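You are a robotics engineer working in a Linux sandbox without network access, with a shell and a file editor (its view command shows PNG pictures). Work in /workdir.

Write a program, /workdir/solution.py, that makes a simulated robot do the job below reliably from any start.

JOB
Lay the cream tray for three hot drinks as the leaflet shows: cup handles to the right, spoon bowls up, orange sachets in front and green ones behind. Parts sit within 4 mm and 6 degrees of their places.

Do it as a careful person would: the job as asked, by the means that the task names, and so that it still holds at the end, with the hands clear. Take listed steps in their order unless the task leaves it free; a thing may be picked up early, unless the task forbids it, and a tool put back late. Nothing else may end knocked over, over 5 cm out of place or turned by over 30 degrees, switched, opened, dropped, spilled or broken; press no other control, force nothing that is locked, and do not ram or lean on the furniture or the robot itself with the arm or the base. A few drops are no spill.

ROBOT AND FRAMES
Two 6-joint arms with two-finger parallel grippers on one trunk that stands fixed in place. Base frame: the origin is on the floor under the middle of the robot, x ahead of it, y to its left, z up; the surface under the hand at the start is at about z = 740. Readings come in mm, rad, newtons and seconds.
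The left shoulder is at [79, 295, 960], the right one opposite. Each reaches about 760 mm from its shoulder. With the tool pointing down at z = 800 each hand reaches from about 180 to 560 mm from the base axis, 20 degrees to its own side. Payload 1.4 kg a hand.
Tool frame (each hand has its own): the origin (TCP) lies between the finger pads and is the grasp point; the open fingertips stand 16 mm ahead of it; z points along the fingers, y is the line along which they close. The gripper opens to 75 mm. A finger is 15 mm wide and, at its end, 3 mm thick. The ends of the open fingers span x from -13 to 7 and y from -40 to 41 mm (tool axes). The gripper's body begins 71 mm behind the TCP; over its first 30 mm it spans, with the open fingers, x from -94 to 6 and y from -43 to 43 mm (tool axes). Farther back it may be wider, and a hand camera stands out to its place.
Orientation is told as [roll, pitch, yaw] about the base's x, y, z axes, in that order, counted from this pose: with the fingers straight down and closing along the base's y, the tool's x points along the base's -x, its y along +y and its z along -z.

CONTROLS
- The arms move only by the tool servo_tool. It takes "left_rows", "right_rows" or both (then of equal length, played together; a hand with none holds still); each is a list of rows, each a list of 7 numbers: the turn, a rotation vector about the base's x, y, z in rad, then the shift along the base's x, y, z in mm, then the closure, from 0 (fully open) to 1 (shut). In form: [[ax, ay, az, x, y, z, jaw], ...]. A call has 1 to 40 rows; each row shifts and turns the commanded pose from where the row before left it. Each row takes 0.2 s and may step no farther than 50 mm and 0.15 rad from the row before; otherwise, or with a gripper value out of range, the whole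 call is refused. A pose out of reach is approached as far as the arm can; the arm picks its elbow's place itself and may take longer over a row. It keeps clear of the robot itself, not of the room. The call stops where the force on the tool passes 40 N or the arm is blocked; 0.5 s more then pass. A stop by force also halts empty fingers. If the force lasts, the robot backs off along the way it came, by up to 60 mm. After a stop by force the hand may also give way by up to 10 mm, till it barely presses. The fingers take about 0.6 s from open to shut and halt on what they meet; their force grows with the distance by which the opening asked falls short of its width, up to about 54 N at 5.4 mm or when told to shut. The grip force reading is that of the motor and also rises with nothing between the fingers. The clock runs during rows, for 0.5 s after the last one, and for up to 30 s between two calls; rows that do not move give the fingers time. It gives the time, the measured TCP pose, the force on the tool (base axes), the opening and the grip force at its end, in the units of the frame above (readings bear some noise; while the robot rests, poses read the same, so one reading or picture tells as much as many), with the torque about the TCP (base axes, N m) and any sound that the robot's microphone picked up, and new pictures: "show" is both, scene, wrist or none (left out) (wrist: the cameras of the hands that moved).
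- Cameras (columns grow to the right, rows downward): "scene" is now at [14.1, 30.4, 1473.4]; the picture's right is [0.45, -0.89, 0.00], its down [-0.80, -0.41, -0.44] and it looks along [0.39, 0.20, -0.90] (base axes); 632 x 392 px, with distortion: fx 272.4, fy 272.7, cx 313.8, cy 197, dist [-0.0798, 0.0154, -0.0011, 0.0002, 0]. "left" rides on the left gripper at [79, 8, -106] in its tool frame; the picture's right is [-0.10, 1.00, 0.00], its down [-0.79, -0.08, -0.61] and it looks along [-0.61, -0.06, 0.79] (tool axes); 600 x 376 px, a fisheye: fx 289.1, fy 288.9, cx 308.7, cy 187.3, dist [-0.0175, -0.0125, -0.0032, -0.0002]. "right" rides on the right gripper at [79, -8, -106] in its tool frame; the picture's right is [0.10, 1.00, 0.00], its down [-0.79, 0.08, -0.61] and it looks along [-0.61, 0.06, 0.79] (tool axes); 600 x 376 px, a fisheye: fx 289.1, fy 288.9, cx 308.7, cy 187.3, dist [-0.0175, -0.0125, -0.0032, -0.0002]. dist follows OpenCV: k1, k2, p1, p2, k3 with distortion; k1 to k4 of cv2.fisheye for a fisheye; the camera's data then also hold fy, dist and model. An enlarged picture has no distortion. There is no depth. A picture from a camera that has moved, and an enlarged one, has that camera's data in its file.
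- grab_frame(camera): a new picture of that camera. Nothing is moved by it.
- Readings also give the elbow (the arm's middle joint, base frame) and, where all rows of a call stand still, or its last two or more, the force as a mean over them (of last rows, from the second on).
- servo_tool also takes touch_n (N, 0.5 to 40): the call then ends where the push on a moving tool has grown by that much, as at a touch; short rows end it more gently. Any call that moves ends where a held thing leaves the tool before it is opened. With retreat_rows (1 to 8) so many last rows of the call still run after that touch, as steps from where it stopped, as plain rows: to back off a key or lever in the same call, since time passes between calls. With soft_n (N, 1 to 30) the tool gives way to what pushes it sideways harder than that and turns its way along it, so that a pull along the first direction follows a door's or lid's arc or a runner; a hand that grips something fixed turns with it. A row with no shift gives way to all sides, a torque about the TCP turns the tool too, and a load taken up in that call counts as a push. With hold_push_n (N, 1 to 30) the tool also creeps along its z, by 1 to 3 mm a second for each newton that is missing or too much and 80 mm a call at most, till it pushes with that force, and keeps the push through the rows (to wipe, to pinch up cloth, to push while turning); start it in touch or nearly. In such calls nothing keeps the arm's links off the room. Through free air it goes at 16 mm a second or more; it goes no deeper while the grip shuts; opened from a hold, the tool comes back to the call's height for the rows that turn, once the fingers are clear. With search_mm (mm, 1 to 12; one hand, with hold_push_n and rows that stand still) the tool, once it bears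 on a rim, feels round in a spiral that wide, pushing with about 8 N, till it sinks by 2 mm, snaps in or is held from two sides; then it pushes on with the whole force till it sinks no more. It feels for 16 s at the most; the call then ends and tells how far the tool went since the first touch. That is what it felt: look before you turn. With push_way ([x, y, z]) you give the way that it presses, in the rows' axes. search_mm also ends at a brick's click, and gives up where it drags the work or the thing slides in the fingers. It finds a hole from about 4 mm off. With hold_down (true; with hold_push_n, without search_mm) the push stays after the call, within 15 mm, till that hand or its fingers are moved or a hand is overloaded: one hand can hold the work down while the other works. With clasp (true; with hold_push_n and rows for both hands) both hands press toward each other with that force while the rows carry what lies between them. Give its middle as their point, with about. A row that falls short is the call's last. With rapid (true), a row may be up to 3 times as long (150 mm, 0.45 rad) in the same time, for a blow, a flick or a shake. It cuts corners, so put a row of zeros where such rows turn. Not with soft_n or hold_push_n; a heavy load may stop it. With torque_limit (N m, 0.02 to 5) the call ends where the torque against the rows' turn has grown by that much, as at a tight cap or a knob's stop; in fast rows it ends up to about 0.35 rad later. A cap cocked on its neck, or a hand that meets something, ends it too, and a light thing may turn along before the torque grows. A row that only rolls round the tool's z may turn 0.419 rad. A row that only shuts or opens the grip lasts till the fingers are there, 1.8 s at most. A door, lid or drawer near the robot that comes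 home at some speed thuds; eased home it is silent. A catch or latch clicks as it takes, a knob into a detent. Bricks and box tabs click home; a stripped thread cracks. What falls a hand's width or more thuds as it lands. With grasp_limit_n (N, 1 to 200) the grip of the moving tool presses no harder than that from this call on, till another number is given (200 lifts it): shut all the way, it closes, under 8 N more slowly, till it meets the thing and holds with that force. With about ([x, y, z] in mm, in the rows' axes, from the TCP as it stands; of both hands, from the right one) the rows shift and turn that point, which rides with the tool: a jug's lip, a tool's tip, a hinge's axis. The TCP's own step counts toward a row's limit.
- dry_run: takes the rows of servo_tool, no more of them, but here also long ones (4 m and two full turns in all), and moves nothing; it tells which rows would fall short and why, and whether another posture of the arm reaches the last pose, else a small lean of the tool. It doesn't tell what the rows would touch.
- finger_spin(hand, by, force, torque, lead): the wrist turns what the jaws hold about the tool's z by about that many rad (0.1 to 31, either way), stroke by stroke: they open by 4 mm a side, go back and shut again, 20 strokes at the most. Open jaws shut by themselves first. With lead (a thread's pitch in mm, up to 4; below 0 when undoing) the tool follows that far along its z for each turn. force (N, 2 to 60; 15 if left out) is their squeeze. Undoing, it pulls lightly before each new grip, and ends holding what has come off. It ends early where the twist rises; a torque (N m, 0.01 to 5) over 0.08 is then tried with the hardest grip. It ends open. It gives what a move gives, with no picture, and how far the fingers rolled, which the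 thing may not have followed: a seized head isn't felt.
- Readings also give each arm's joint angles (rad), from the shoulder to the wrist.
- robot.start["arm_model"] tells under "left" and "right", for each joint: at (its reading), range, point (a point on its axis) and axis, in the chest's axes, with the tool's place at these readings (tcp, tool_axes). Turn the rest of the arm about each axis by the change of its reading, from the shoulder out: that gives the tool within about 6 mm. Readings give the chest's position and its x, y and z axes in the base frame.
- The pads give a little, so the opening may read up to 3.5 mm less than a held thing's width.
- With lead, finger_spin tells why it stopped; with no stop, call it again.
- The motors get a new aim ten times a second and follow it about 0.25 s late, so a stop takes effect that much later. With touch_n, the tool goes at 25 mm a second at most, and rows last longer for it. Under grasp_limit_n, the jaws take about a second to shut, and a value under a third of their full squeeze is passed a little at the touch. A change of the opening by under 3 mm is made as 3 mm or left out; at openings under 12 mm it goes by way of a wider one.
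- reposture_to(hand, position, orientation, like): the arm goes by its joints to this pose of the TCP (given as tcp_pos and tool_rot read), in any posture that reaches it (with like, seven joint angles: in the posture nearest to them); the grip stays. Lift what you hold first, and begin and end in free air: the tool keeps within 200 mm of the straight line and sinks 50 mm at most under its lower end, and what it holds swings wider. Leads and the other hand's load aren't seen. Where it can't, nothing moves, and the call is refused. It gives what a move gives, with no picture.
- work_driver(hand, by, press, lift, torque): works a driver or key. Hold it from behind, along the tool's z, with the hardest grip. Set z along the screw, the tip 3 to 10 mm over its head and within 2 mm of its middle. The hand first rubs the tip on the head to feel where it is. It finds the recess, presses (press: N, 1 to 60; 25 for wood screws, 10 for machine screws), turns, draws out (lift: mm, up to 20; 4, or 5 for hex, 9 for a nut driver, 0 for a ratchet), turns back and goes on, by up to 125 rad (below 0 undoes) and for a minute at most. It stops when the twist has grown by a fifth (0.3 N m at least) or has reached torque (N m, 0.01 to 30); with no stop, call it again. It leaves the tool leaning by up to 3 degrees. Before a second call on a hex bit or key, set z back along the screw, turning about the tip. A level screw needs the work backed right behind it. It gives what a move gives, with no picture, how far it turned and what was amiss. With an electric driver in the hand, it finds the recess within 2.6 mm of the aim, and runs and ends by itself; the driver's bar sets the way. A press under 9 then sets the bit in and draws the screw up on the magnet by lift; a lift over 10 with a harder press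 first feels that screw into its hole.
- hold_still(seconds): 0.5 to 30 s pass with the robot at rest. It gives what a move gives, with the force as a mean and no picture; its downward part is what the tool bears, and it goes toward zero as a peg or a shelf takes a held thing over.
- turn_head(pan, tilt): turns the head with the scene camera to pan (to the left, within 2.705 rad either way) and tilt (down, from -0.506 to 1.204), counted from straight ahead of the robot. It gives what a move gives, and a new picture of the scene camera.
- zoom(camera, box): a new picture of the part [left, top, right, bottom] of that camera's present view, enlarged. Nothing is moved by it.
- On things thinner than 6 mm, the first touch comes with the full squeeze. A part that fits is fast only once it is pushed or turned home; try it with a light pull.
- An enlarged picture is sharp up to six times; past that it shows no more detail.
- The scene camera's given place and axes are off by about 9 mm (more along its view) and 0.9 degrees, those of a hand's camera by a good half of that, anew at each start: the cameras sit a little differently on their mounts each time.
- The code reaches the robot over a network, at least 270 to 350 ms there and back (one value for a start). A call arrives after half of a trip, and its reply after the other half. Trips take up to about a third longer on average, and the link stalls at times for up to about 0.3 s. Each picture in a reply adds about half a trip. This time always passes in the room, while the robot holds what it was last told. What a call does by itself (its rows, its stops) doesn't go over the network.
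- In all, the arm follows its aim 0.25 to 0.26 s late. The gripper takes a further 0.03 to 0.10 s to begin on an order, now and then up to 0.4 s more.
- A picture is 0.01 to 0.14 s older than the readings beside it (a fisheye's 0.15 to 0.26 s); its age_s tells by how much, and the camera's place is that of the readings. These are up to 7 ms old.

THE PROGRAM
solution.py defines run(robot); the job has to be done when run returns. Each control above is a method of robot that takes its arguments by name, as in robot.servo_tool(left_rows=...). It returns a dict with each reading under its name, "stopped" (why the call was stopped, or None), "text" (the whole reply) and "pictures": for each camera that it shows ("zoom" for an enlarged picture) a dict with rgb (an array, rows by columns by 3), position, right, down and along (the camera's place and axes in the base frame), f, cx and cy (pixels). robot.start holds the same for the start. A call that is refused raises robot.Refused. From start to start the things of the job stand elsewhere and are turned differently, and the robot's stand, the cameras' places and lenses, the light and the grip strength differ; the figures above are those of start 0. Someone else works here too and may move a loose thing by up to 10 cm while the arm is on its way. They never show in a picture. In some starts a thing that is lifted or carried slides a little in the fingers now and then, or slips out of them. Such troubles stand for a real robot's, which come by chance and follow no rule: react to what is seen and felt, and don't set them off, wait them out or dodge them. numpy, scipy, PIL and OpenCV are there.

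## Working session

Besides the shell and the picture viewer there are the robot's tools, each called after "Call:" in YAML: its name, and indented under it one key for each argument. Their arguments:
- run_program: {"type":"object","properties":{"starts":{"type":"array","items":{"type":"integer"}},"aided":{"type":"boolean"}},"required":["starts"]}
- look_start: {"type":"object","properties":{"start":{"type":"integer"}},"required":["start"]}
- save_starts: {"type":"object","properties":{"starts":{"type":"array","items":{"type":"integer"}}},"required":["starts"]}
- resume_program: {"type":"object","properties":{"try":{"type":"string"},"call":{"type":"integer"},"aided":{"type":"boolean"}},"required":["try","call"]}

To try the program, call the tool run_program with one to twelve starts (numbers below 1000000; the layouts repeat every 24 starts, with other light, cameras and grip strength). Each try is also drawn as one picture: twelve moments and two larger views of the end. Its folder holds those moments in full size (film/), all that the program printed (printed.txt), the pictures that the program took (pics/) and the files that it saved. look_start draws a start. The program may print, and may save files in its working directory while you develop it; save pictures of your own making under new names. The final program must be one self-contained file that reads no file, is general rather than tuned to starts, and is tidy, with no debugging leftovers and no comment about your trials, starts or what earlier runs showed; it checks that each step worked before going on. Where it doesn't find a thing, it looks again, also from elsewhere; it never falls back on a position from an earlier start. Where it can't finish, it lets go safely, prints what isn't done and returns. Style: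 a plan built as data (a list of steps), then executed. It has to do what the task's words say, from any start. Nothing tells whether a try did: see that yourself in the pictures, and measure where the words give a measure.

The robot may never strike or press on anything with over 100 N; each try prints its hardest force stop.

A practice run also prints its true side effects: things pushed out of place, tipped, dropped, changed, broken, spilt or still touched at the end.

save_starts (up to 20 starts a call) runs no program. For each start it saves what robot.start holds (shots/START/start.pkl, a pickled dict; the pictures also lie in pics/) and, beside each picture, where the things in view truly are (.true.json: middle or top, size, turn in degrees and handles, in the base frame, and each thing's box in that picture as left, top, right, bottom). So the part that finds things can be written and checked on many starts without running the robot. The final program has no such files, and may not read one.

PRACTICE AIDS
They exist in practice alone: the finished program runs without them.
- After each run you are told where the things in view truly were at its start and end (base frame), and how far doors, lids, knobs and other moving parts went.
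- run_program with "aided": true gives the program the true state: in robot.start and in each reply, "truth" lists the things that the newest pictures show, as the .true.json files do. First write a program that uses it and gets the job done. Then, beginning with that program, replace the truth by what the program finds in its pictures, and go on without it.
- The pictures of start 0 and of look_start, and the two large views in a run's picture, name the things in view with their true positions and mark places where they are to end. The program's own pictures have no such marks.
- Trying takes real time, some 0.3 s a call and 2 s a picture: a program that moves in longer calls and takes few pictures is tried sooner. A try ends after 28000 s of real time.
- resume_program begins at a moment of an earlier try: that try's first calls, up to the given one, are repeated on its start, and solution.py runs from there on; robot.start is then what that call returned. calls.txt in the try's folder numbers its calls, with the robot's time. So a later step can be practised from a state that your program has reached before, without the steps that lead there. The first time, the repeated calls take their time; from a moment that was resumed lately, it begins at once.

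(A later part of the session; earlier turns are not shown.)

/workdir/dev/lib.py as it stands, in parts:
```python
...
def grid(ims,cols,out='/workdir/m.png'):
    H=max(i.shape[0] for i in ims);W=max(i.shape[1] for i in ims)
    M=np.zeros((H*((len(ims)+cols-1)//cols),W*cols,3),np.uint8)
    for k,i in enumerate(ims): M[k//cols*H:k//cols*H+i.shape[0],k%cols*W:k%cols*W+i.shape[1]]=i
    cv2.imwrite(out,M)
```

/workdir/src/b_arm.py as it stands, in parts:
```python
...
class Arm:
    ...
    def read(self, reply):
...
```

```bash
cd /workdir && cat src/c_view.py src/d_models.py dev/x_geo.py dev/lib.py
```

```text
# ------------------------------------------------------------------ pictures and edge fitting

class View:
    """One picture with its lens. `given` is the camera's pose as the robot reports it."""

    def __init__(self, picture):
        self.rgb = np.asarray(picture["rgb"], np.float32)
        self.height, self.width = self.rgb.shape[:2]
        axes = np.array([picture["right"], picture["down"], picture["along"]], float).T
        self.given = pose(picture["position"], Rotation.from_matrix(axes).as_matrix())
        self.focal = np.array([picture["f"], picture.get("fy", picture["f"])], float)
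        self.centre = np.array([picture["cx"], picture["cy"]], float) + PIXEL_ORIGIN
        self.fisheye = picture.get("model") == "fisheye"
        self.dist = np.asarray(picture.get("dist", np.zeros(5)), float)
        self.usable = np.ones((self.height, self.width), np.uint8)
        if self.fisheye:
            v, u = np.mgrid[:self.height, :self.width]
            self.usable[np.hypot(u - self.centre[0], v - self.centre[1]) > 1.0 * self.focal[0]] = 0

    def project(self, P):
        """Camera coordinates to pixels; what lies out of the lens's field gets far-off pixels."""
        k, xy, z = self.dist, P[..., :2], P[..., 2:]
        if self.fisheye:
            r = np.maximum(np.linalg.norm(xy, axis=-1, keepdims=True), 1e-9)
            t = np.minimum(np.arctan2(r, z), 1.5)
            t2 = t * t
            xy = xy / r * t * (1 + t2 * (k[0] + t2 * (k[1] + t2 * (k[2] + t2 * k[3]))))
        else:
            xy = xy / np.maximum(z, 1.0)
            r2 = np.minimum((xy * xy).sum(-1, keepdims=True), 3.0)
            x, y = xy[..., :1], xy[..., 1:]
            skew = np.concatenate([2 * k[2] * x * y + k[3] * (r2 + 2 * x * x),
                                   k[2] * (r2 + 2 * y * y) + 2 * k[3] * x * y], -1)
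            xy = xy * (1 + r2 * (k[0] + r2 * k[1])) + skew
        return xy * self.focal + self.centre

    def rays(self, pixels):
        """Pixels to unit directions in camera coordinates."""
        pixels = np.asarray(pixels, float)
        guess = (pixels - self.centre) / self.focal
        for _ in range(12):
            r = np.maximum(np.linalg.norm(guess, axis=-1, keepdims=True), 1e-9)
            d = (np.concatenate([guess / r * np.sin(r), np.cos(r)], -1) if self.fisheye
                 else np.concatenate([guess, np.ones_like(r)], -1))
            guess = guess + (pixels - self.project(100 * d)) / self.focal
        return unit(d)

    def sample(self, pixels, image=None):
        uv = np.asarray(pixels, np.float32)
        flat = uv.reshape(-1, 2)
        padded = np.pad(flat, ((0, -len(flat) % 256), (0, 0))).reshape(-1, 256, 2)
        out = cv2.remap(self.rgb if image is None else image, padded, None, cv2.INTER_LINEAR,
                        borderMode=cv2.BORDER_REPLICATE)
        return out.reshape(-1, *out.shape[2:])[:len(flat)].reshape(*uv.shape[:-1], *out.shape[2:])

    def shows(self, pixels, border=3):
        u, v = pixels[..., 0], pixels[..., 1]
        inside = (u >= border) & (u < self.width - border) & (v >= border) & (v < self.height - border)
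        rows = np.clip(v, 0, self.height - 1).astype(int)
        columns = np.clip(u, 0, self.width - 1).astype(int)
        return inside & (self.usable[rows, columns] > 0)


PIXEL_ORIGIN = -0.5

# What changes across an edge, from its inner to its outer side.
ANY, DARK, BRIGHT, RED, GREEN, BLUE, YELLOW, ORANGE, PURPLE = range(9)
HUES = np.array([[0, 0, 0], [0, 0, 0], [0, 0, 0], [1, -.7, -.3], [-.7, 1, -.3], [-1, 0, 1],
                 [.5, .5, -1], [1, 0, -1], [.2, -1, .8]], np.float32)


@dataclass
class Edges:
    """Points on a model's edges, with their tangents, outward directions, kinds and weights (0: hidden)."""
    at: np.ndarray
    along: np.ndarray
    out: np.ndarray
    kind: np.ndarray
    weight: np.ndarray

    @staticmethod
    def of(at, along, out, kind, weight=1.0):
        n = len(at)
        return Edges(at, np.broadcast_to(along, (n, 3)), np.broadcast_to(out, (n, 3)),
                     np.broadcast_to(kind, n), np.broadcast_to(weight, n).astype(float))

    @staticmethod
    def join(parts):
        return Edges(*(np.concatenate([getattr(p, name) for p in parts]) for name in Edges.__annotations__))

    def moved(self, T):
        R = T[:3, :3].T
        return Edges(apply(T, self.at), self.along @ R, self.out @ R, self.kind, self.weight)


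def edge_pixels(view, edges):
    """Pixels and outward unit normals of edges given in camera coordinates."""
    uv = view.project(edges.at)
    tangent = unit(view.project(edges.at + 0.3 * edges.along) - uv)
    normal = tangent[:, ::-1] * [1, -1]
    side = ((view.project(edges.at + 0.3 * edges.out) - uv) * normal).sum(1)
    return uv, normal * np.where(side < 0, -1, 1)[:, None]


def edge_strength(inner, outer, kind):
    """How well the colours on the two sides suit the kind of edge; about 0.1 and more for a plain one."""
    light_in, light_out = inner.sum(-1) + 30, outer.sum(-1) + 30
    level = light_in + light_out
    hue = HUES[kind].reshape(len(kind), *[1] * (inner.ndim - 2), 3)
    tint = (inner * hue).sum(-1) / light_in - (outer * hue).sum(-1) / light_out
    rise = (light_out - light_in) / level
    change = np.abs(outer - inner).sum(-1) / level
    kind = kind.reshape(-1, *[1] * (inner.ndim - 2))
    return np.select([kind == ANY, kind == DARK, kind == BRIGHT], [change, rise, -rise], tint), change


def find_edges(view, uv, normal, kind, reach):
    """Offset along each normal of the likeliest edge within reach (pixels), and its strength."""
    step = 0.5
    count = int(np.ceil(reach / step)) + 3
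    offsets = np.arange(-count, count + 1) * step
    line = uv[:, None] + offsets[:, None] * normal[:, None]
    across = normal[:, None, ::-1] * [1, -1]
    profile = sum(view.sample(line + s * across) for s in (-1.5, -.5, .5, 1.5)) / 4
    strength, change = edge_strength(profile[:, :-4], profile[:, 4:], kind)
    slope = np.linalg.norm(profile[:, 4:] - profile[:, :-4], axis=-1)
    offsets = offsets[2:-2]
    peak = (slope[:, 1:-1] >= slope[:, :-2]) & (slope[:, 1:-1] > slope[:, 2:])
    merit = np.sqrt(np.maximum(strength[:, 1:-1], 0)) * peak * np.exp(-0.5 * (offsets[1:-1] / reach) ** 2)
    best = merit.argmax(1) + 1
    rows = np.arange(len(uv))
    a, b, c = slope[rows, best - 1], slope[rows, best], slope[rows, best + 1]
    fine = np.clip(0.5 * (a - c) / np.minimum(a - 2 * b + c, -1e-6), -.5, .5)
    return offsets[best] + fine * step, np.where(merit.max(1) > 0, strength[rows, best], 0)


@dataclass
class Fit:
    x: np.ndarray
    covariance: np.ndarray
    found: list
    expected: list

    def support(self, *groups):
        """The share of the expected edge points of these groups (default: all) that the pictures bear out."""
        groups = groups or range(len(self.found))
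        return sum(self.found[g] for g in groups) / max(sum(self.expected[g] for g in groups), 8)


def fit_edges(model, spread, reaches=(8, 5, 3, 2, 1.5), start=None, visible=None):
    """Find the x for which model(x), a list of (view, edges in camera coordinates), lies on the pictures' edges.

    `spread` is the prior on x about zero: standard deviations or a covariance matrix.
    `visible(x, index, edges)` tells which points of a group are not hidden by something else.
    """
    spread = np.asarray(spread, float)
    prior = np.linalg.inv(spread if spread.ndim == 2 else np.diag(spread ** 2))
    x = np.zeros(len(prior)) if start is None else np.array(start, float)
    masks = None
    for round_, reach in enumerate(reaches):
        groups = model(x)
        if round_ in (0, 2):
            masks = [visible(x, i, e) if visible else True for i, (_, e) in enumerate(groups)]
        probes = [model(x + 0.01 * e) for e in np.eye(len(x))]
        rows, gaps, weights, owners, expected = [], [], [], [], []
        for i, (view, edges) in enumerate(groups):
            uv, normal = edge_pixels(view, edges)
            use = np.flatnonzero((edges.weight > 0) & view.shows(uv) & masks[i])
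            expected.append(len(use))
            if len(use) == 0:
                continue
            uv, normal = uv[use], normal[use]
            gap, strength = find_edges(view, uv, normal, edges.kind[use], reach)
            moved = view.project(np.array([p[i][1].at[use] for p in probes]))
            rows.append(((moved - uv) * normal).sum(-1).T / 0.01)
            gaps.append(gap)
            weights.append(edges.weight[use] * np.clip((strength - 0.015) / 0.06, 0, 1))
            owners.append(np.full(len(use), i))
        if not rows:
            return Fit(x, np.linalg.inv(prior), [0] * len(groups), expected)
        J, gap, weight, owner = np.vstack(rows), *map(np.concatenate, (gaps, weights, owners))
        dx = np.zeros(len(x))
        for scale in reach * np.array([1, .7, .5, .35, .35]):
            w = weight / (1 + ((gap - J @ dx) / scale) ** 2) ** 2 / (1.0 + 0.25 * reach) ** 2
            information = J.T @ (J * w[:, None]) + prior
            dx = np.linalg.solve(information, J.T @ (w * gap) - prior @ x)
        x = x + dx
    good = (np.abs(gap - J @ dx) < 1.2) & (weight > 0.1 * weight.max())
    return Fit(x, np.linalg.inv(information), list(np.bincount(owner[good], minlength=len(groups))), expected)


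def best_shift(view, edges, reach, mask=True):
    """The shift in the picture, within reach (pixels), that brings the edges onto the picture's, and its merit."""
    uv, normal = edge_pixels(view, edges)
    use = np.flatnonzero((edges.weight > 0) & view.shows(uv) & mask)
    if len(use) < 8:
        return np.zeros(2), 0.0
    use = use[::int(np.ceil(len(use) / 250))]
    step = max(1.0, reach / 18)
    image = cv2.GaussianBlur(view.rgb, (0, 0), 0.5 * step)
    axis = np.arange(-reach, reach + 1e-6, step)
    shifts = np.stack(np.meshgrid(axis, axis), -1).reshape(-1, 2)
    at, side = uv[use, None] + shifts, normal[use, None] * (0.5 + 0.5 * step)
    strength, _ = edge_strength(view.sample(at - side, image), view.sample(at + side, image), edges.kind[use])
    merit = edges.weight[use] @ (np.clip(strength, -.1, .15) * view.shows(at, 0)) / edges.weight[use].sum()
    best = (merit * (1 - 0.15 * (shifts ** 2).sum(1) / reach ** 2)).argmax()
    return shifts[best], float(merit[best])


def circle(radius, z, count):
    """Points, tangents and radial directions of a level circle."""
    a = np.arange(count) * 2 * np.pi / count
    radial = np.c_[np.cos(a), np.sin(a), np.zeros(count)]
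    return radius * radial + z * Z, radial[:, [1, 0, 2]] * [-1, 1, 0], radial


def segment(a, b, out, kind, weight=1.0, count=8):
    a, b = np.asarray(a, float), np.asarray(b, float)
    return Edges.of(a + np.linspace(0.08, 0.92, count)[:, None] * (b - a), unit(b - a), out, kind, weight)


def facing(eye, at, normal):
    """Cosine between a surface's normal and the way to the eye."""
    return (unit(eye - at) * normal).sum(-1)


# ------------------------------------------------------------------ shapes of the things

TABLE, MAT = 740.0, 749.0
TRAY_FLOOR, RACK_TOP = 4.6, 38.0
SAUCER_RINGS = {"red": (-61.7, 128.0), "green": (-61.7, 0.0), "blue": (-61.7, -128.0)}
HOLDER_RING = (72.3, 148.7)
POT_RINGS = {"white": (75.3, -92.15), "yellow": (75.3, -158.15)}
RINGS = ([(*at, 32.5, 35.5, 2.1) for at in SAUCER_RINGS.values()] + [(*HOLDER_RING, 37.6, 40.2, 6.2)]
         + [(*at, 28.6, 31.4, 6.1) for at in POT_RINGS.values()])
RACK, RACK_HALF, SLOT_HALF, SLOT_PITCH = (72.3, 21.0), (43.8, 71.9), (7.55, 32.5), (27.0, 35.0)


def rectangle(centre, half, z):
    """The four sides of a level rectangle: both ends, the outward direction and the half length."""
    for out, along, a, b in ((X, Y, *half), (-X, Y, *half), (Y, X, *half[::-1]), (-Y, X, *half[::-1])):
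        middle = np.array([*centre, z]) + out * a
        yield middle - along * b, middle + along * b, out, b


def slot_centres(centre):
    return [(centre[0] + i * SLOT_PITCH[0], centre[1] + j * SLOT_PITCH[1]) for i in (-1, 0, 1) for j in (1, -1)]


def tray_edges(eye):
    parts = []
    for x, y, inner, outer, height in RINGS:
        for radius, way in ((outer, 1), (inner, -1)):
            at, along, radial = circle(radius, TRAY_FLOOR, 32)
            at = at + [x, y, 0]
            top = facing(eye, at, way * radial) < 0
            parts.append(Edges.of(at + np.outer(top, Z) * height, along, way * radial, DARK, np.where(top, 1, .5)))
    for a, b, out, _ in rectangle(RACK, RACK_HALF, RACK_TOP):
        front = facing(eye, a, out) > 0
        drop = (TRAY_FLOOR - RACK_TOP) * Z * front
        parts.append(segment(a + drop, b + drop, out, DARK, .5 if front else 1, 16))
    for centre in slot_centres(RACK):
        parts += [segment(a, b, out, DARK, 1, 7 if half > 20 else 2) for a, b, out, half in
                  rectangle(centre, SLOT_HALF, RACK_TOP)]
    for a, b, out, _ in rectangle((0, 0), (127.6, 197.8), 17.7):
        rim = segment(a, b, out, BRIGHT, 0.7, 30)
        bulge = unit(np.cross(rim.along, eye - rim.at))
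        rim.at = rim.at + 2.0 * bulge * np.sign(bulge @ out)[:, None]
        rim.weight = rim.weight * (facing(eye, rim.at, out) < 0.05)
        parts.append(rim)
    return Edges.join(parts)


def finger_edges(width):
    """The outline of both fingers as the hand's camera sees it, in the tool frame."""
    parts = []
    for s in (1, -1):
        def at(x, y, z):
            return np.array([x, s * (width / 2 + y), z])
        parts += [segment(at(6, 2.96, 13), at(6, 7.5, -12.4), s * Y, DARK, 1, 14),
                  segment(at(6, 7.5, -12.4), at(6, 23.4, -50.6), s * Y, DARK, 1, 20),
                  segment(at(6, 23.4, -53), at(6, 23.4, -63), s * Y, DARK, 1, 5),
                  segment(at(6, .8, 14.3), at(6, 2, 14.3), Z, DARK, 1, 3),
                  segment(at(5, .23, 15), at(-5, .23, 15), -s * Y, DARK, width > 35, 5),
                  segment(at(-6, .23, 14), at(-15, -.1, 3), -s * Y, DARK, width > 35, 6),
                  segment(at(-15, -.1, 3), at(-46, 2, -31), -s * Y, DARK, width > 35, 14)]
    return Edges.join(parts)

import pickle
np.set_printoptions(precision=2,suppress=True,linewidth=170)
def tool(head,lean=0,roll=0): return turn(Z,head)@turn(Y,-lean)@turn(Z,roll)@DOWN
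GP=np.array([[x,y,z] for x,yy,z in [(6,41,16),(-6,41,16),(-92,62,-53),(6,62,-53),(-95,42,-89),(83,25,-135),(98,25,-119),(83,25,-103),(-75,30,-145),(-15,30,-145),(-44,50,-166),(-110,20,-166),(10,20,-166)] for y in (-yy,yy)],float)
def okk(a,T):
    q,s=a.chain.joints(a.as_read(T));return s>4 and (q>LIMITS[:,0]+.05).all() and (q<LIMITS[:,1]-.05).all()
def jpath(a,T):
    q0=a.chain.joints(a.tool)[0];q1=a.chain.joints(T)[0]
    return [a.chain.tool(q0+(q1-q0)*t) for t in np.linspace(0,1,10)[1:]]
def hmask(v,a):
    for s in (1,-1):
        P=np.array([[x,s*(a.width/2+y),z] for x,ys,z in ((7,(-.5,4),17),(-7,(-.5,4),17),(7,(0,25),-51),(-47,(0,15),-30),(7,(-40,25),-68),(-92,(-40,25),-55)) for y in ys])
        for Q in (P[:8],P[4:]):cv2.fillConvexPoly(v.usable,cv2.convexHull(v.project(apply(inverse(a.mount),Q)).astype(np.int32)),0)
def rackvis(eye,E):
    d=eye-E.at+1e-9;lo=np.array([RACK[0]-RACK_HALF[0],RACK[1]-RACK_HALF[1],0])+.5;hi=np.array([RACK[0]+RACK_HALF[0],RACK[1]+RACK_HALF[1],38])-.5
    t0=(lo-E.at)/d;t1=(hi-E.at)/d;tn=np.minimum(t0,t1).max(1);tf=np.maximum(t0,t1).min(1);E.weight=E.weight*~((tf>tn)&(tf>0));return E
def look(robot,a,TT,fingers=False):
    pic=robot.grab_frame(camera=a.name)['pictures'][a.name];v=View(pic)
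    if fingers:
        E=finger_edges(a.width);M=a.mount;x0=np.zeros(6)
        if a.covariance[12,12]>4:
            sh,_=best_shift(v,E.moved(inverse(M)),30);x0[:3]=M[:3,:3]@np.r_[-sh*.42,0]
        f=fit_edges(lambda x:[(v,E.moved(inverse(nudged(M,x))))],a.covariance[MOUNT,MOUNT],start=x0)
        a.learn(np.eye(36)[MOUNT],f.x,f.covariance);print('fingers',f.x,f.support())
    hmask(v,a);C,J=a.camera_belief();S=J@a.covariance@J.T;sd=np.sqrt(np.diag(S))
    eye=apply(inverse(TT),C[:3,3]);E=rackvis(eye,tray_edges(eye)).moved(TT);x0=np.zeros(6);reaches=(8,5,3,2,1.5)
    if sd[3:].max()>.6:
        Ec=E.moved(inverse(C));sh,m=best_shift(v,Ec,40);uv=v.project(Ec.at);c=uv[v.shows(uv)].mean(0)
        p,q=v.rays([c+sh,c]);x0[3:]=C[:3,:3]@np.cross(p,q)/DEG;reaches=(12,12,8)+reaches
    f=fit_edges(lambda x:[(v,E.moved(inverse(nudged(C,x))))],S,reaches,x0)
    print(a.name,'look',f.x,'prior',sd,round(f.support(),2),f.expected)
    if f.support()>.5 and f.expected[0]>60:a.learn(J,f.x,f.covariance)
    return v,pic
def zoomat(robot,name,v,C,P,radius):
    Pc=apply(inverse(C),P);u=v.project(Pc);r=radius/norm(Pc)*v.focal[0]
    b=[max(0,u[0]-r),max(0,u[1]-r),min(v.width,u[0]+r),min(v.height,u[1]+r)]
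    return robot.zoom(camera=name,box=[float(x) for x in b])['pictures']['zoom']
def run(robot):
    L,R=Arm(robot,'left'),Arm(robot,'right');rng=np.random.default_rng(1);LOG=[]
    tx,ty=466,186;TT=upright(tx,ty,749)
    park={'left':shift(200,600,1000)@tool(65),'right':shift(200,-600,1000)@tool(-65)}
    def go(a,T): 
        r=a.follow(jpath(a,T),rest=2)
        if r:print('STOP',r)
    def aim(a,Rm,P,dist,up=15):
        C=Rm@a.mount;return shift(*(np.array(P,float)-C[:3,:3]@[0,-np.sin(up*DEG),np.cos(up*DEG)]*dist-C[:3,3]))@Rm
    targets={'left':[('holder',[703,494,790],60,815),('gsaucer',[531,476,760],70,785),('bsaucer',[277,480,760],70,785),('wpot',[297,660,770],50,805),('lid',[285,125,762],70,790)],
             'right':[('box',[544,-126,800],90,845),('spoon',[532,-246,815],80,880),('gcup',[313,-202,780],65,810),('ypot',[492,-363,765],50,805)]}
    go(R,park['right'])
    for a in (L,R):
        go(a,shift(350,300*a.side,980)@tool(0,10))
        for k,(P,hd,ln,rl) in enumerate([((0,0),0,0,0),((0,0),0,10,-60),((0,-40),0,0,60),((0,60),-20,25,30),((20,-60),0,25,-20)] if a is L else [((0,-80),50,0,0),((0,-80),40,10,50),((0,-100),40,0,-50),((0,-100),50,30,0),((0,-80),40,30,60)]):
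            T=aim(a,tool(hd,ln,rl),[tx+P[0],ty+P[1],755],290)
            if not okk(a,T) or apply(T,GP)[:,2].min()<840:print('skip');continue
            go(a,T);look(robot,a,TT,True)
            if k in(1,2,3):
                for i in range(5):print('   settle',a.settle(T,tries=1,within=0))
        for name,P,rad,top in targets[a.name]:
            dirs=[]
            for trial in range(3000):
                if len(dirs)>=5:break
                T=aim(a,tool(rng.uniform(-120,120),rng.uniform(0,60),rng.uniform(-120,120)),P,rng.uniform(150,260),rng.uniform(10,25))
                d=unit((T@a.mount)[:3,3]-P);G=apply(T,GP)
                if any(d@e>.86 for e in dirs) or (len(dirs)==0 and d[2]<.85 and trial<1000) or (len(dirs) in(1,2) and d[2]>.55 and trial<2000):continue
                def clear(G):
                    lim=np.full(len(G),800.);lim[(G[:,1]<30)&(G[:,1]>-430)]=830;lim[(G[:,1]<-10)&(G[:,1]>-330)&(G[:,0]>420)]=895;lim[(G[:,1]>400)&(G[:,0]>620)]=840;lim[(G[:,1]>580)&(G[:,0]<380)]=815
                    return (G[:,2]>lim).all() and not ((G[:,0]>tx+150)&(abs(G[:,1]-ty)<250)).any() and not ((G[:,0]<190)&(G[:,2]<950)).any()
                if not clear(G) or not okk(a,T):continue
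                via=shift(*(T[:3,3]*[.8,1,0]+[0,0,980]))@tool(np.degrees(np.arctan2(T[1,3]-300*a.side,T[0,3])),15)
                p1=jpath(a,T)
                if not all(clear(apply(S,GP)) for S in p1):
                    q0=a.chain.joints(via)[0];q1=a.chain.joints(T)[0]
                    if not okk(a,via) or not all(clear(apply(S,GP)) for S in jpath(a,via)+[a.chain.tool(q0+(q1-q0)*t) for t in np.linspace(0,1,10)]):continue
                    go(a,via)
                go(a,T);v,pic=look(robot,a,TT);dirs.append(d);C=a.tool@a.mount
                LOG.append(dict(name=name,cam=C,pic=pic,zoom=zoomat(robot,a.name,v,C,P,rad),mount=a.mount))
        print(a.errors.reshape(6,6))
        go(a,shift(*(a.tool[:3,3]*[.8,1,0]+[0,0,1000]))@tool(np.degrees(np.arctan2(a.tool[1,3]-300*a.side,a.tool[0,3])),15));go(a,park[a.name])
    r=robot.turn_head(pan=.35,tilt=1.0);v=View(r['pictures']['scene']);LOG.append(dict(name='scene',pic=r['pictures']['scene'],truth=r.get('truth')))
    for P,rad in (([tx,ty,760],260),([tx+40,ty+100,760],130),([tx+40,ty-100,760],130)):LOG.append(dict(name='scenetray',zoom=zoomat(robot,'scene',v,v.given,P,rad)))
    for h in targets:
        for name,P,rad,top in targets[h]:LOG.append(dict(name='s_'+name,zoom=zoomat(robot,'scene',v,v.given,P,rad*1.2)))
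    pickle.dump(LOG,open('log.pkl','wb'))
import pickle,glob,os,sys,time
for f in sorted(glob.glob('/workdir/src/*.py')): exec(compile(open(f).read(),f,'exec'))
np.set_printoptions(precision=2,suppress=True,linewidth=170)
def draw(view,groups,s=2,masks=None,gamma=.7):
    im=cv2.resize((255*(view.rgb[...,::-1]/255)**gamma).astype(np.uint8),None,fx=s,fy=s,interpolation=cv2.INTER_CUBIC)
    for k,e in enumerate(groups):
        uv=view.project(e.at);ok=(e.weight>0)&view.shows(uv)
        if masks is not None: ok&=masks[k]
        for u in uv[ok]: cv2.circle(im,tuple(np.round(((u+.5)*s-.5)*16).astype(int)),14,(255,0,255),-1,cv2.LINE_AA,4)
    return im
def grid(ims,cols,out='/workdir/m.png'):
    H=max(i.shape[0] for i in ims);W=max(i.shape[1] for i in ims)
    M=np.zeros((H*((len(ims)+cols-1)//cols),W*cols,3),np.uint8)
    for k,i in enumerate(ims): M[k//cols*H:k//cols*H+i.shape[0],k%cols*W:k%cols*W+i.shape[1]]=i
    cv2.imwrite(out,M)
```

```bash
cd /workdir && sed -i 's/\[297,660,770\]/[290,620,770]/; s/\[285,125,762\]/[289,100,762]/; s/\[492,-363,765\]/[517,-375,765]/' dev/x_geo.py && cat src/*.py dev/x_geo.py > solution.py && cat mont.py summ.py && ls runs shots/1 shots/1/pics
```

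```text
import sys,cv2,numpy as np,glob
# mont.py out cols scale files...
out,cols,sc=sys.argv[1],int(sys.argv[2]),float(sys.argv[3])
ims=[]
for f in sys.argv[4:]:
    im=cv2.imread(f); im=cv2.resize(im,None,fx=sc,fy=sc,interpolation=cv2.INTER_CUBIC if sc>1 else cv2.INTER_AREA)
    cv2.putText(im,f.split('/')[-1][:-4],(4,14),0,.45,(0,255,255),1); ims.append(im)
H=max(i.shape[0] for i in ims);W=max(i.shape[1] for i in ims)
M=np.zeros((H*((len(ims)+cols-1)//cols),W*cols,3),np.uint8)
for k,i in enumerate(ims): M[k//cols*H:k//cols*H+i.shape[0],k%cols*W:k%cols*W+i.shape[1]]=i
cv2.imwrite(out,M)
import json,pickle,glob,numpy as np
for s in range(24):
    st=pickle.load(open(f'shots/{s}/start.pkl','rb'))
    things={}
    for c in ['scene','left','right']:
        for t in json.load(open(f'shots/{s}/pics/000_{c}.true.json'))['things']:
            things[(t['name'],tuple(t['centre']))]=t
    tr=[t for t in things.values() if 'tray' in t['name']][0]
    o=f"{s} tray {tr['centre'][:2]} {tr['yaw']}: "
    for k,t in sorted(things.items()):
        if t is tr: continue
        n=t['name'].split(); n=n[0][0]+n[-1][:3]
        if 'sac' in n and n!='osac' : continue
        if 'spo' in n and 'lspo' in o: continue
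        o+=f"{n}({t['centre'][0]:.0f},{t['centre'][1]:.0f}"+(f",{t['yaw']:.0f}" if 'sau' not in n else '')+(f",T{t['tilt']}" if t['tilt'] else '')+") "
    print(o)
runs:
003_start1
004_start1
005_start1
006_start1
007_start14
007_start18
007_start6

shots/1:
pics
start.pkl

shots/1/pics:
000_left.json
000_left.png
000_left.true.json
000_right.json
000_right.png
000_right.true.json
000_scene.json
000_scene.png
000_scene.true.json
```

Call:
run_program:
  starts: [1]

```text
start 1: the program ran to its end; ended at 368 s after 180 calls; force stops 0; side effects: none; picture: runs/008_start1/film.png
truly, at the start (base frame, mm): cream guest tray middle [466.0, 186.0, 768.0], turned -90.0 degrees; red saucer middle [413.0, 623.0, 759.0], turned 99.0 degrees; red cup middle [412.0, -79.0, 775.0], turned 60.0 degrees; green saucer middle [531.0, 476.0, 759.0], turned -90.0 degrees; green cup middle [313.0, -202.0, 775.0], turned -15.0 degrees; blue saucer middle [277.0, 480.0, 759.0], turned -3.0 degrees; blue cup middle [313.0, -84.0, 775.0], turned 10.0 degrees; small mesh holder middle [703.0, 494.0, 776.0], turned 71.0 degrees; little spoon middle [490.0, -246.0, 814.0], turned -90.0 degrees; little spoon middle [532.0, -246.0, 814.0], turned -90.0 degrees; little spoon middle [574.0, -246.0, 814.0], turned -90.0 degrees; green sachet middle [544.0, -161.0, 794.0], turned -90.0 degrees; green sachet middle [517.0, -91.0, 794.0], turned -90.0 degrees; purple sachet middle [571.0, -91.0, 794.0], turned -90.0 degrees; purple sachet middle [517.0, -161.0, 794.0], turned -90.0 degrees; orange sachet middle [571.0, -161.0, 794.0], turned -90.0 degrees
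truly, at the end (base frame, mm): cream guest tray middle [466.0, 186.0, 768.0], turned -90.0 degrees; red saucer middle [413.0, 623.0, 759.0], turned 99.0 degrees; red cup middle [412.0, -79.0, 775.0], turned 60.0 degrees; green saucer middle [531.0, 476.0, 759.0], turned -90.0 degrees; green cup middle [313.0, -202.0, 775.0], turned -15.0 degrees; blue saucer middle [277.0, 480.0, 759.0], turned -3.0 degrees; blue cup middle [313.0, -84.0, 775.0], turned 10.0 degrees; small mesh holder middle [703.0, 494.0, 776.0], turned 71.0 degrees; little spoon middle [490.0, -246.0, 814.0], turned -90.0 degrees; little spoon middle [532.0, -246.0, 814.0], turned -90.0 degrees; little spoon middle [574.0, -246.0, 814.0], turned -90.0 degrees; green sachet middle [544.0, -161.0, 794.0], turned -90.0 degrees; green sachet middle [517.0, -91.0, 794.0], turned -90.0 degrees; purple sachet middle [571.0, -91.0, 794.0], turned -90.0 degrees; purple sachet middle [517.0, -161.0, 794.0], turned -90.0 degrees; orange sachet middle [571.0, -161.0, 794.0], turned -90.0 degrees
1]
 [ 0.    0.05  0.07  0.33  0.52  0.  ]
 [-0.12 -0.06 -0.01 -0.05 -0.1  -0.09]
 [ 0.22 -0.25  0.29 -0.01 -0.08  0.01]]
skip
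skip
skip
fingers [ 2.04  1.32  2.32 -0.03 -0.04 -0.03] 0.9626865671641791
right look [ 3.02  1.74  1.44  0.66 -1.7   0.78] prior [15.57 15.38 10.57  2.62  2.86  2.72] 0.91 [560]
   settle [-1.3  -1.46 -2.55 -0.12  0.92 -0.08]
   settle [-0.45 -1.09 -0.83 -0.5   0.4  -0.27]
   settle [-1.15 -1.89 -0.53 -0.56  0.32 -0.32]
   settle [-0.65 -1.4  -0.47 -0.26  0.05 -0.35]
   settle [ 0.14 -1.01 -0.25  0.16 -0.24 -0.32]
fingers [ 0.02 -0.03  0.07 -0.   -0.02 -0.01] 0.8731343283582089
right look [ 0.24 -0.06 -0.64 -0.05  0.27  0.12] prior [1.53 1.09 1.34 0.24 0.25 0.22] 0.96 [523]
right look [0. 0. 0. 0. 0. 0.] prior [3.07 2.8  2.65 0.4  0.4  0.26] 0.0 [0]
right look [-1.82  0.06 -0.07  0.23  0.22  0.14] prior [2.25 1.99 2.04 0.33 0.32 0.23] 0.97 [477]
right look [ 1.61  0.28  0.81  0.2  -0.07 -0.05] prior [1.91 1.43 1.56 0.29 0.29 0.22] 0.91 [396]
right look [-0.1   0.07  0.33  0.05 -0.01 -0.03] prior [1.84 1.42 2.14 0.25 0.31 0.22] 1.0 [74]
right look [-0.82 -0.45 -0.32 -0.07 -0.11 -0.08] prior [1.99 1.77 1.79 0.32 0.34 0.2 ] 0.83 [435]
right look [0. 0. 0. 0. 0. 0.] prior [1.45 1.37 1.23 0.25 0.26 0.19] 0.0 [0]
right look [0. 0. 0. 0. 0. 0.] prior [1.25 1.01 1.15 0.23 0.22 0.18] 0.0 [0]
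right look [ 0.16  0.01 -0.32 -0.11  0.04  0.03] prior [1.32 1.22 1.09 0.19 0.22 0.18] 0.93 [177]
right look [ 0.45 -0.07 -0.03 -0.06 -0.08 -0.06] prior [1.28 1.01 1.22 0.2  0.25 0.18] 0.96 [176]
right look [-0.56  0.3   0.01  0.13  0.01  0.1 ] prior [1.65 1.48 1.71 0.22 0.29 0.2 ] 0.67 [547]
right look [-0.28  0.05 -0.02  0.02  0.02  0.02] prior [1.21 0.97 1.2  0.16 0.2  0.17] 0.85 [460]
right look [0. 0. 0. 0. 0. 0.] prior [1.12 1.01 1.06 0.21 0.21 0.18] 0.0 [0]
right look [-0.08  0.14 -0.07  0.01  0.01  0.03] prior [1.02 1.13 1.01 0.21 0.26 0.21] 0.98 [60]
right look [0. 0. 0. 0. 0. 0.] prior [1.31 1.27 1.06 0.21 0.2  0.18] 0.0 [0]
right look [ 0.15 -0.16 -0.06  0.01 -0.07 -0.1 ] prior [1.4  1.43 1.24 0.19 0.18 0.17] 0.68 [524]
right look [-0.03 -0.01 -0.03 -0.01  0.    0.01] prior [1.33 1.21 1.16 0.16 0.17 0.17] 0.29 [55]
right look [ 0.02  0.12 -0.03  0.07 -0.   -0.01] prior [1.53 1.42 1.42 0.18 0.19 0.17] 0.43 [275]
[[-0.15 -0.16 -0.45 -0.36 -0.45 -1.03]
 [-3.11  1.32 -1.53 -0.11 -0.58 -0.1 ]
 [ 2.31  1.42  2.77  0.02 -0.27 -0.02]
 [ 0.    0.04  0.07  0.21  0.34 -0.  ]
 [-0.1  -0.04 -0.   -0.03 -0.12 -0.11]
 [ 0.   -0.    0.    0.   -0.   -0.  ]]
```

```bash
cd /workdir && head -70 runs/008_start1/printed.txt; cat > dev/t.py <<'E'
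exec(open('dev/lib.py').read())
L=pickle.load(open('runs/008_start1/log.pkl','rb'))
import collections
print(collections.Counter(l['name'] for l in L))
for n in ['holder','gsaucer','bsaucer','wpot','lid','box','spoon','gcup','ypot']:
    ims=[l['zoom']['rgb'][...,::-1].copy() for l in L if l['name'] in (n,'s_'+n)]
    if ims: grid(ims,3,f'/tmp/g_{n}.png')
E
python dev/t.py
```

```text
fingers [-1.98 -0.03  8.79  0.01  0.04 -0.  ] 0.9029850746268657
left look [-2.28 -4.11 -0.54 -0.47 -2.72  1.5 ] prior [14.15 15.04 10.97  2.18  3.12  2.82] 0.98 [579]
fingers [-0.05 -0.   -0.02  0.    0.03  0.  ] 0.8955223880597015
left look [ 0.46 -0.21  0.75  0.19 -0.12 -0.08] prior [1.47 1.39 1.44 0.28 0.3  0.23] 0.96 [477]
   settle [ 0.41  0.77  0.47  0.38 -0.15 -0.09]
   settle [ 0.12  0.07 -0.04  0.06  0.07 -0.07]
   settle [ 0.12  0.07 -0.14  0.06  0.07 -0.07]
   settle [ 0.12  0.07 -0.14  0.06  0.07 -0.07]
   settle [-1.62  0.45 -1.15  0.08  0.28 -0.03]
fingers [-0.02 -0.03 -0.   -0.    0.01 -0.01] 0.9253731343283582
left look [-0.3  -0.   -0.51  0.12 -0.06  0.07] prior [1.29 1.11 1.01 0.23 0.25 0.19] 0.96 [532]
   settle [-0.91 -0.56 -0.41 -0.12  0.27  0.42]
   settle [ 2.29 -0.21  2.36 -0.11 -0.53 -0.18]
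   settle [-1.55  0.79 -1.21  0.13  0.3  -0.12]
   settle [ 0.82 -0.29  0.99 -0.01 -0.15 -0.11]
   settle [ 0.63  0.01  0.59 -0.01 -0.15 -0.11]
fingers [-0.01  0.01  0.01  0.    0.01  0.  ] 0.9701492537313433
left look [ 0.53  0.41  0.46  0.05 -0.07 -0.2 ] prior [2.05 1.73 1.84 0.35 0.33 0.26] 0.95 [571]
   settle [ 0.22  0.03 -0.17 -0.19 -0.04 -0.17]
   settle [ 0.33 -0.06 -0.17 -0.08 -0.02 -0.18]
   settle [ 0.33 -0.39 -0.17  0.    0.    0.26]
   settle [ 0.1  -0.36 -0.38 -0.02  0.14  0.21]
   settle [-1.2   0.1  -0.62 -0.01  0.37  0.21]
fingers [-0.01 -0.01 -0.01  0.    0.01 -0.  ] 0.9402985074626866
left look [-0.54 -0.19  0.7  -0.08 -0.17  0.08] prior [1.19 1.27 1.07 0.27 0.22 0.18] 0.95 [534]
left look [ 0.04  0.04  0.01  0.01 -0.01  0.  ] prior [2.06 1.49 1.8  0.4  0.3  0.26] 0.38 [4]
left look [-0.5   0.04 -0.82  0.02  0.08  0.08] prior [2.14 1.58 2.15 0.34 0.32 0.2 ] 0.87 [237]
left look [ 0.2  -1.14 -0.21 -0.07  0.08 -0.03] prior [1.1  1.08 1.04 0.19 0.2  0.16] 0.91 [225]
left look [ 0.17 -0.91  0.07 -0.09 -0.05 -0.03] prior [1.28 1.07 0.97 0.2  0.21 0.18] 0.83 [52]
left look [-0.31 -0.3  -0.33 -0.06  0.02 -0.05] prior [1.21 1.22 1.2  0.22 0.24 0.18] 0.81 [350]
left look [-0.08  0.01 -0.17  0.16  0.08  0.04] prior [1.02 0.94 0.98 0.18 0.19 0.16] 0.88 [374]
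left look [ 0.6  -0.48 -0.17 -0.03 -0.06  0.06] prior [1.03 1.01 0.83 0.21 0.2  0.17] 0.97 [33]
left look [-0.17 -0.6   0.03 -0.09 -0.05 -0.06] prior [1.03 1.29 0.91 0.23 0.2  0.17] 1.0 [32]
left look [-0.1   0.32  0.04  0.05 -0.01  0.02] prior [1.24 1.03 1.   0.23 0.24 0.16] 1.0 [32]
left look [-0.03 -0.31 -0.33  0.02  0.07 -0.04] prior [1.05 1.17 1.12 0.2  0.23 0.16] 0.91 [135]
left look [ 0.13  0.86 -0.11  0.12 -0.02 -0.01] prior [1.04 1.26 1.06 0.23 0.18 0.17] 0.91 [513]
left look [ 0.11  0.1   0.05 -0.03 -0.05  0.04] prior [1.05 1.04 1.04 0.16 0.16 0.16] 0.87 [83]
left look [0. 0. 0. 0. 0. 0.] prior [1.05 0.99 0.96 0.2  0.21 0.17] 0.0 [0]
left look [0. 0. 0. 0. 0. 0.] prior [1.03 0.96 0.84 0.21 0.2  0.17] 0.0 [0]
left look [0. 0. 0. 0. 0. 0.] prior [1.04 1.   0.88 0.2  0.17 0.16] 0.0 [0]
left look [ 0.33  0.27 -0.17  0.07 -0.01  0.05] prior [1.2  1.08 1.   0.19 0.2  0.17] 1.0 [28]
left look [ 0.04  0.83  0.02  0.15 -0.04  0.05] prior [0.95 1.02 0.95 0.17 0.18 0.16] 0.93 [386]
left look [ 0.29 -0.23  0.01  0.08 -0.04 -0.08] prior [1.06 0.86 0.84 0.18 0.19 0.17] 0.89 [315]
left look [-0.38  0.85 -0.37  0.05  0.06  0.02] prior [0.91 0.99 0.76 0.17 0.17 0.16] 0.99 [119]
left look [ 0.18  0.03 -0.2   0.    0.01 -0.01] prior [0.83 0.85 0.8  0.15 0.15 0.16] 0.96 [378]
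left look [ 0.2  -0.37  0.26 -0.02 -0.16  0.01] prior [0.86 0.86 0.77 0.16 0.17 0.16] 0.97 [451]
[[ 0.02 -0.35 -0.28 -2.14  0.53  1.5 ]
 [-8.57 -0.36  0.78 -0.01 -0.28 -0.01]
 [-2.15  0.33  8.8   0.12  0.12  0.11]
 [ 0.    0.05  0.07  0.33  0.52  0.  ]
 [-0.12 -0.06 -0.01 -0.05 -0.1  -0.09]
 [ 0.22 -0.25  0.29 -0.01 -0.08  0.01]]
skip
skip
skip
fingers [ 2.04  1.32  2.32 -0.03 -0.04 -0.03] 0.9626865671641791
right look [ 3.02  1.74  1.44  0.66 -1.7   0.78] prior [15.57 15.38 10.57  2.62  2.86  2.72] 0.91 [560]
   settle [-1.3  -1.46 -2.55 -0.12  0.92 -0.08]
   settle [-0.45 -1.09 -0.83 -0.5   0.4  -0.27]
   settle [-1.15 -1.89 -0.53 -0.56  0.32 -0.32]
   settle [-0.65 -1.4  -0.47 -0.26  0.05 -0.35]
   settle [ 0.14 -1.01 -0.25  0.16 -0.24 -0.32]
fingers [ 0.02 -0.03  0.07 -0.   -0.02 -0.01] 0.8731343283582089
right look [ 0.24 -0.06 -0.64 -0.05  0.27  0.12] prior [1.53 1.09 1.34 0.24 0.25 0.22] 0.96 [523]
right look [0. 0. 0. 0. 0. 0.] prior [3.07 2.8  2.65 0.4  0.4  0.26] 0.0 [0]
right look [-1.82  0.06 -0.07  0.23  0.22  0.14] prior [2.25 1.99 2.04 0.33 0.32 0.23] 0.97 [477]
right look [ 1.61  0.28  0.81  0.2  -0.07 -0.05] prior [1.91 1.43 1.56 0.29 0.29 0.22] 0.91 [396]
right look [-0.1   0.07  0.33  0.05 -0.01 -0.03] prior [1.84 1.42 2.14 0.25 0.31 0.22] 1.0 [74]
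right look [-0.82 -0.45 -0.32 -0.07 -0.11 -0.08] prior [1.99 1.77 1.79 0.32 0.34 0.2 ] 0.83 [435]
right look [0. 0. 0. 0. 0. 0.] prior [1.45 1.37 1.23 0.25 0.26 0.19] 0.0 [0]
Counter({'gsaucer': 5, 'wpot': 5, 'lid': 5, 'spoon': 5, 'gcup': 5, 'bsaucer': 4, 'ypot': 4, 'box': 3, 'scenetray': 3, 'holder': 2, 'scene': 1, 's_holder': 1, 's_gsaucer': 1, 's_bsaucer': 1, 's_wpot': 1, 's_lid': 1, 's_box': 1, 's_spoon': 1, 's_gcup': 1, 's_ypot': 1})
```

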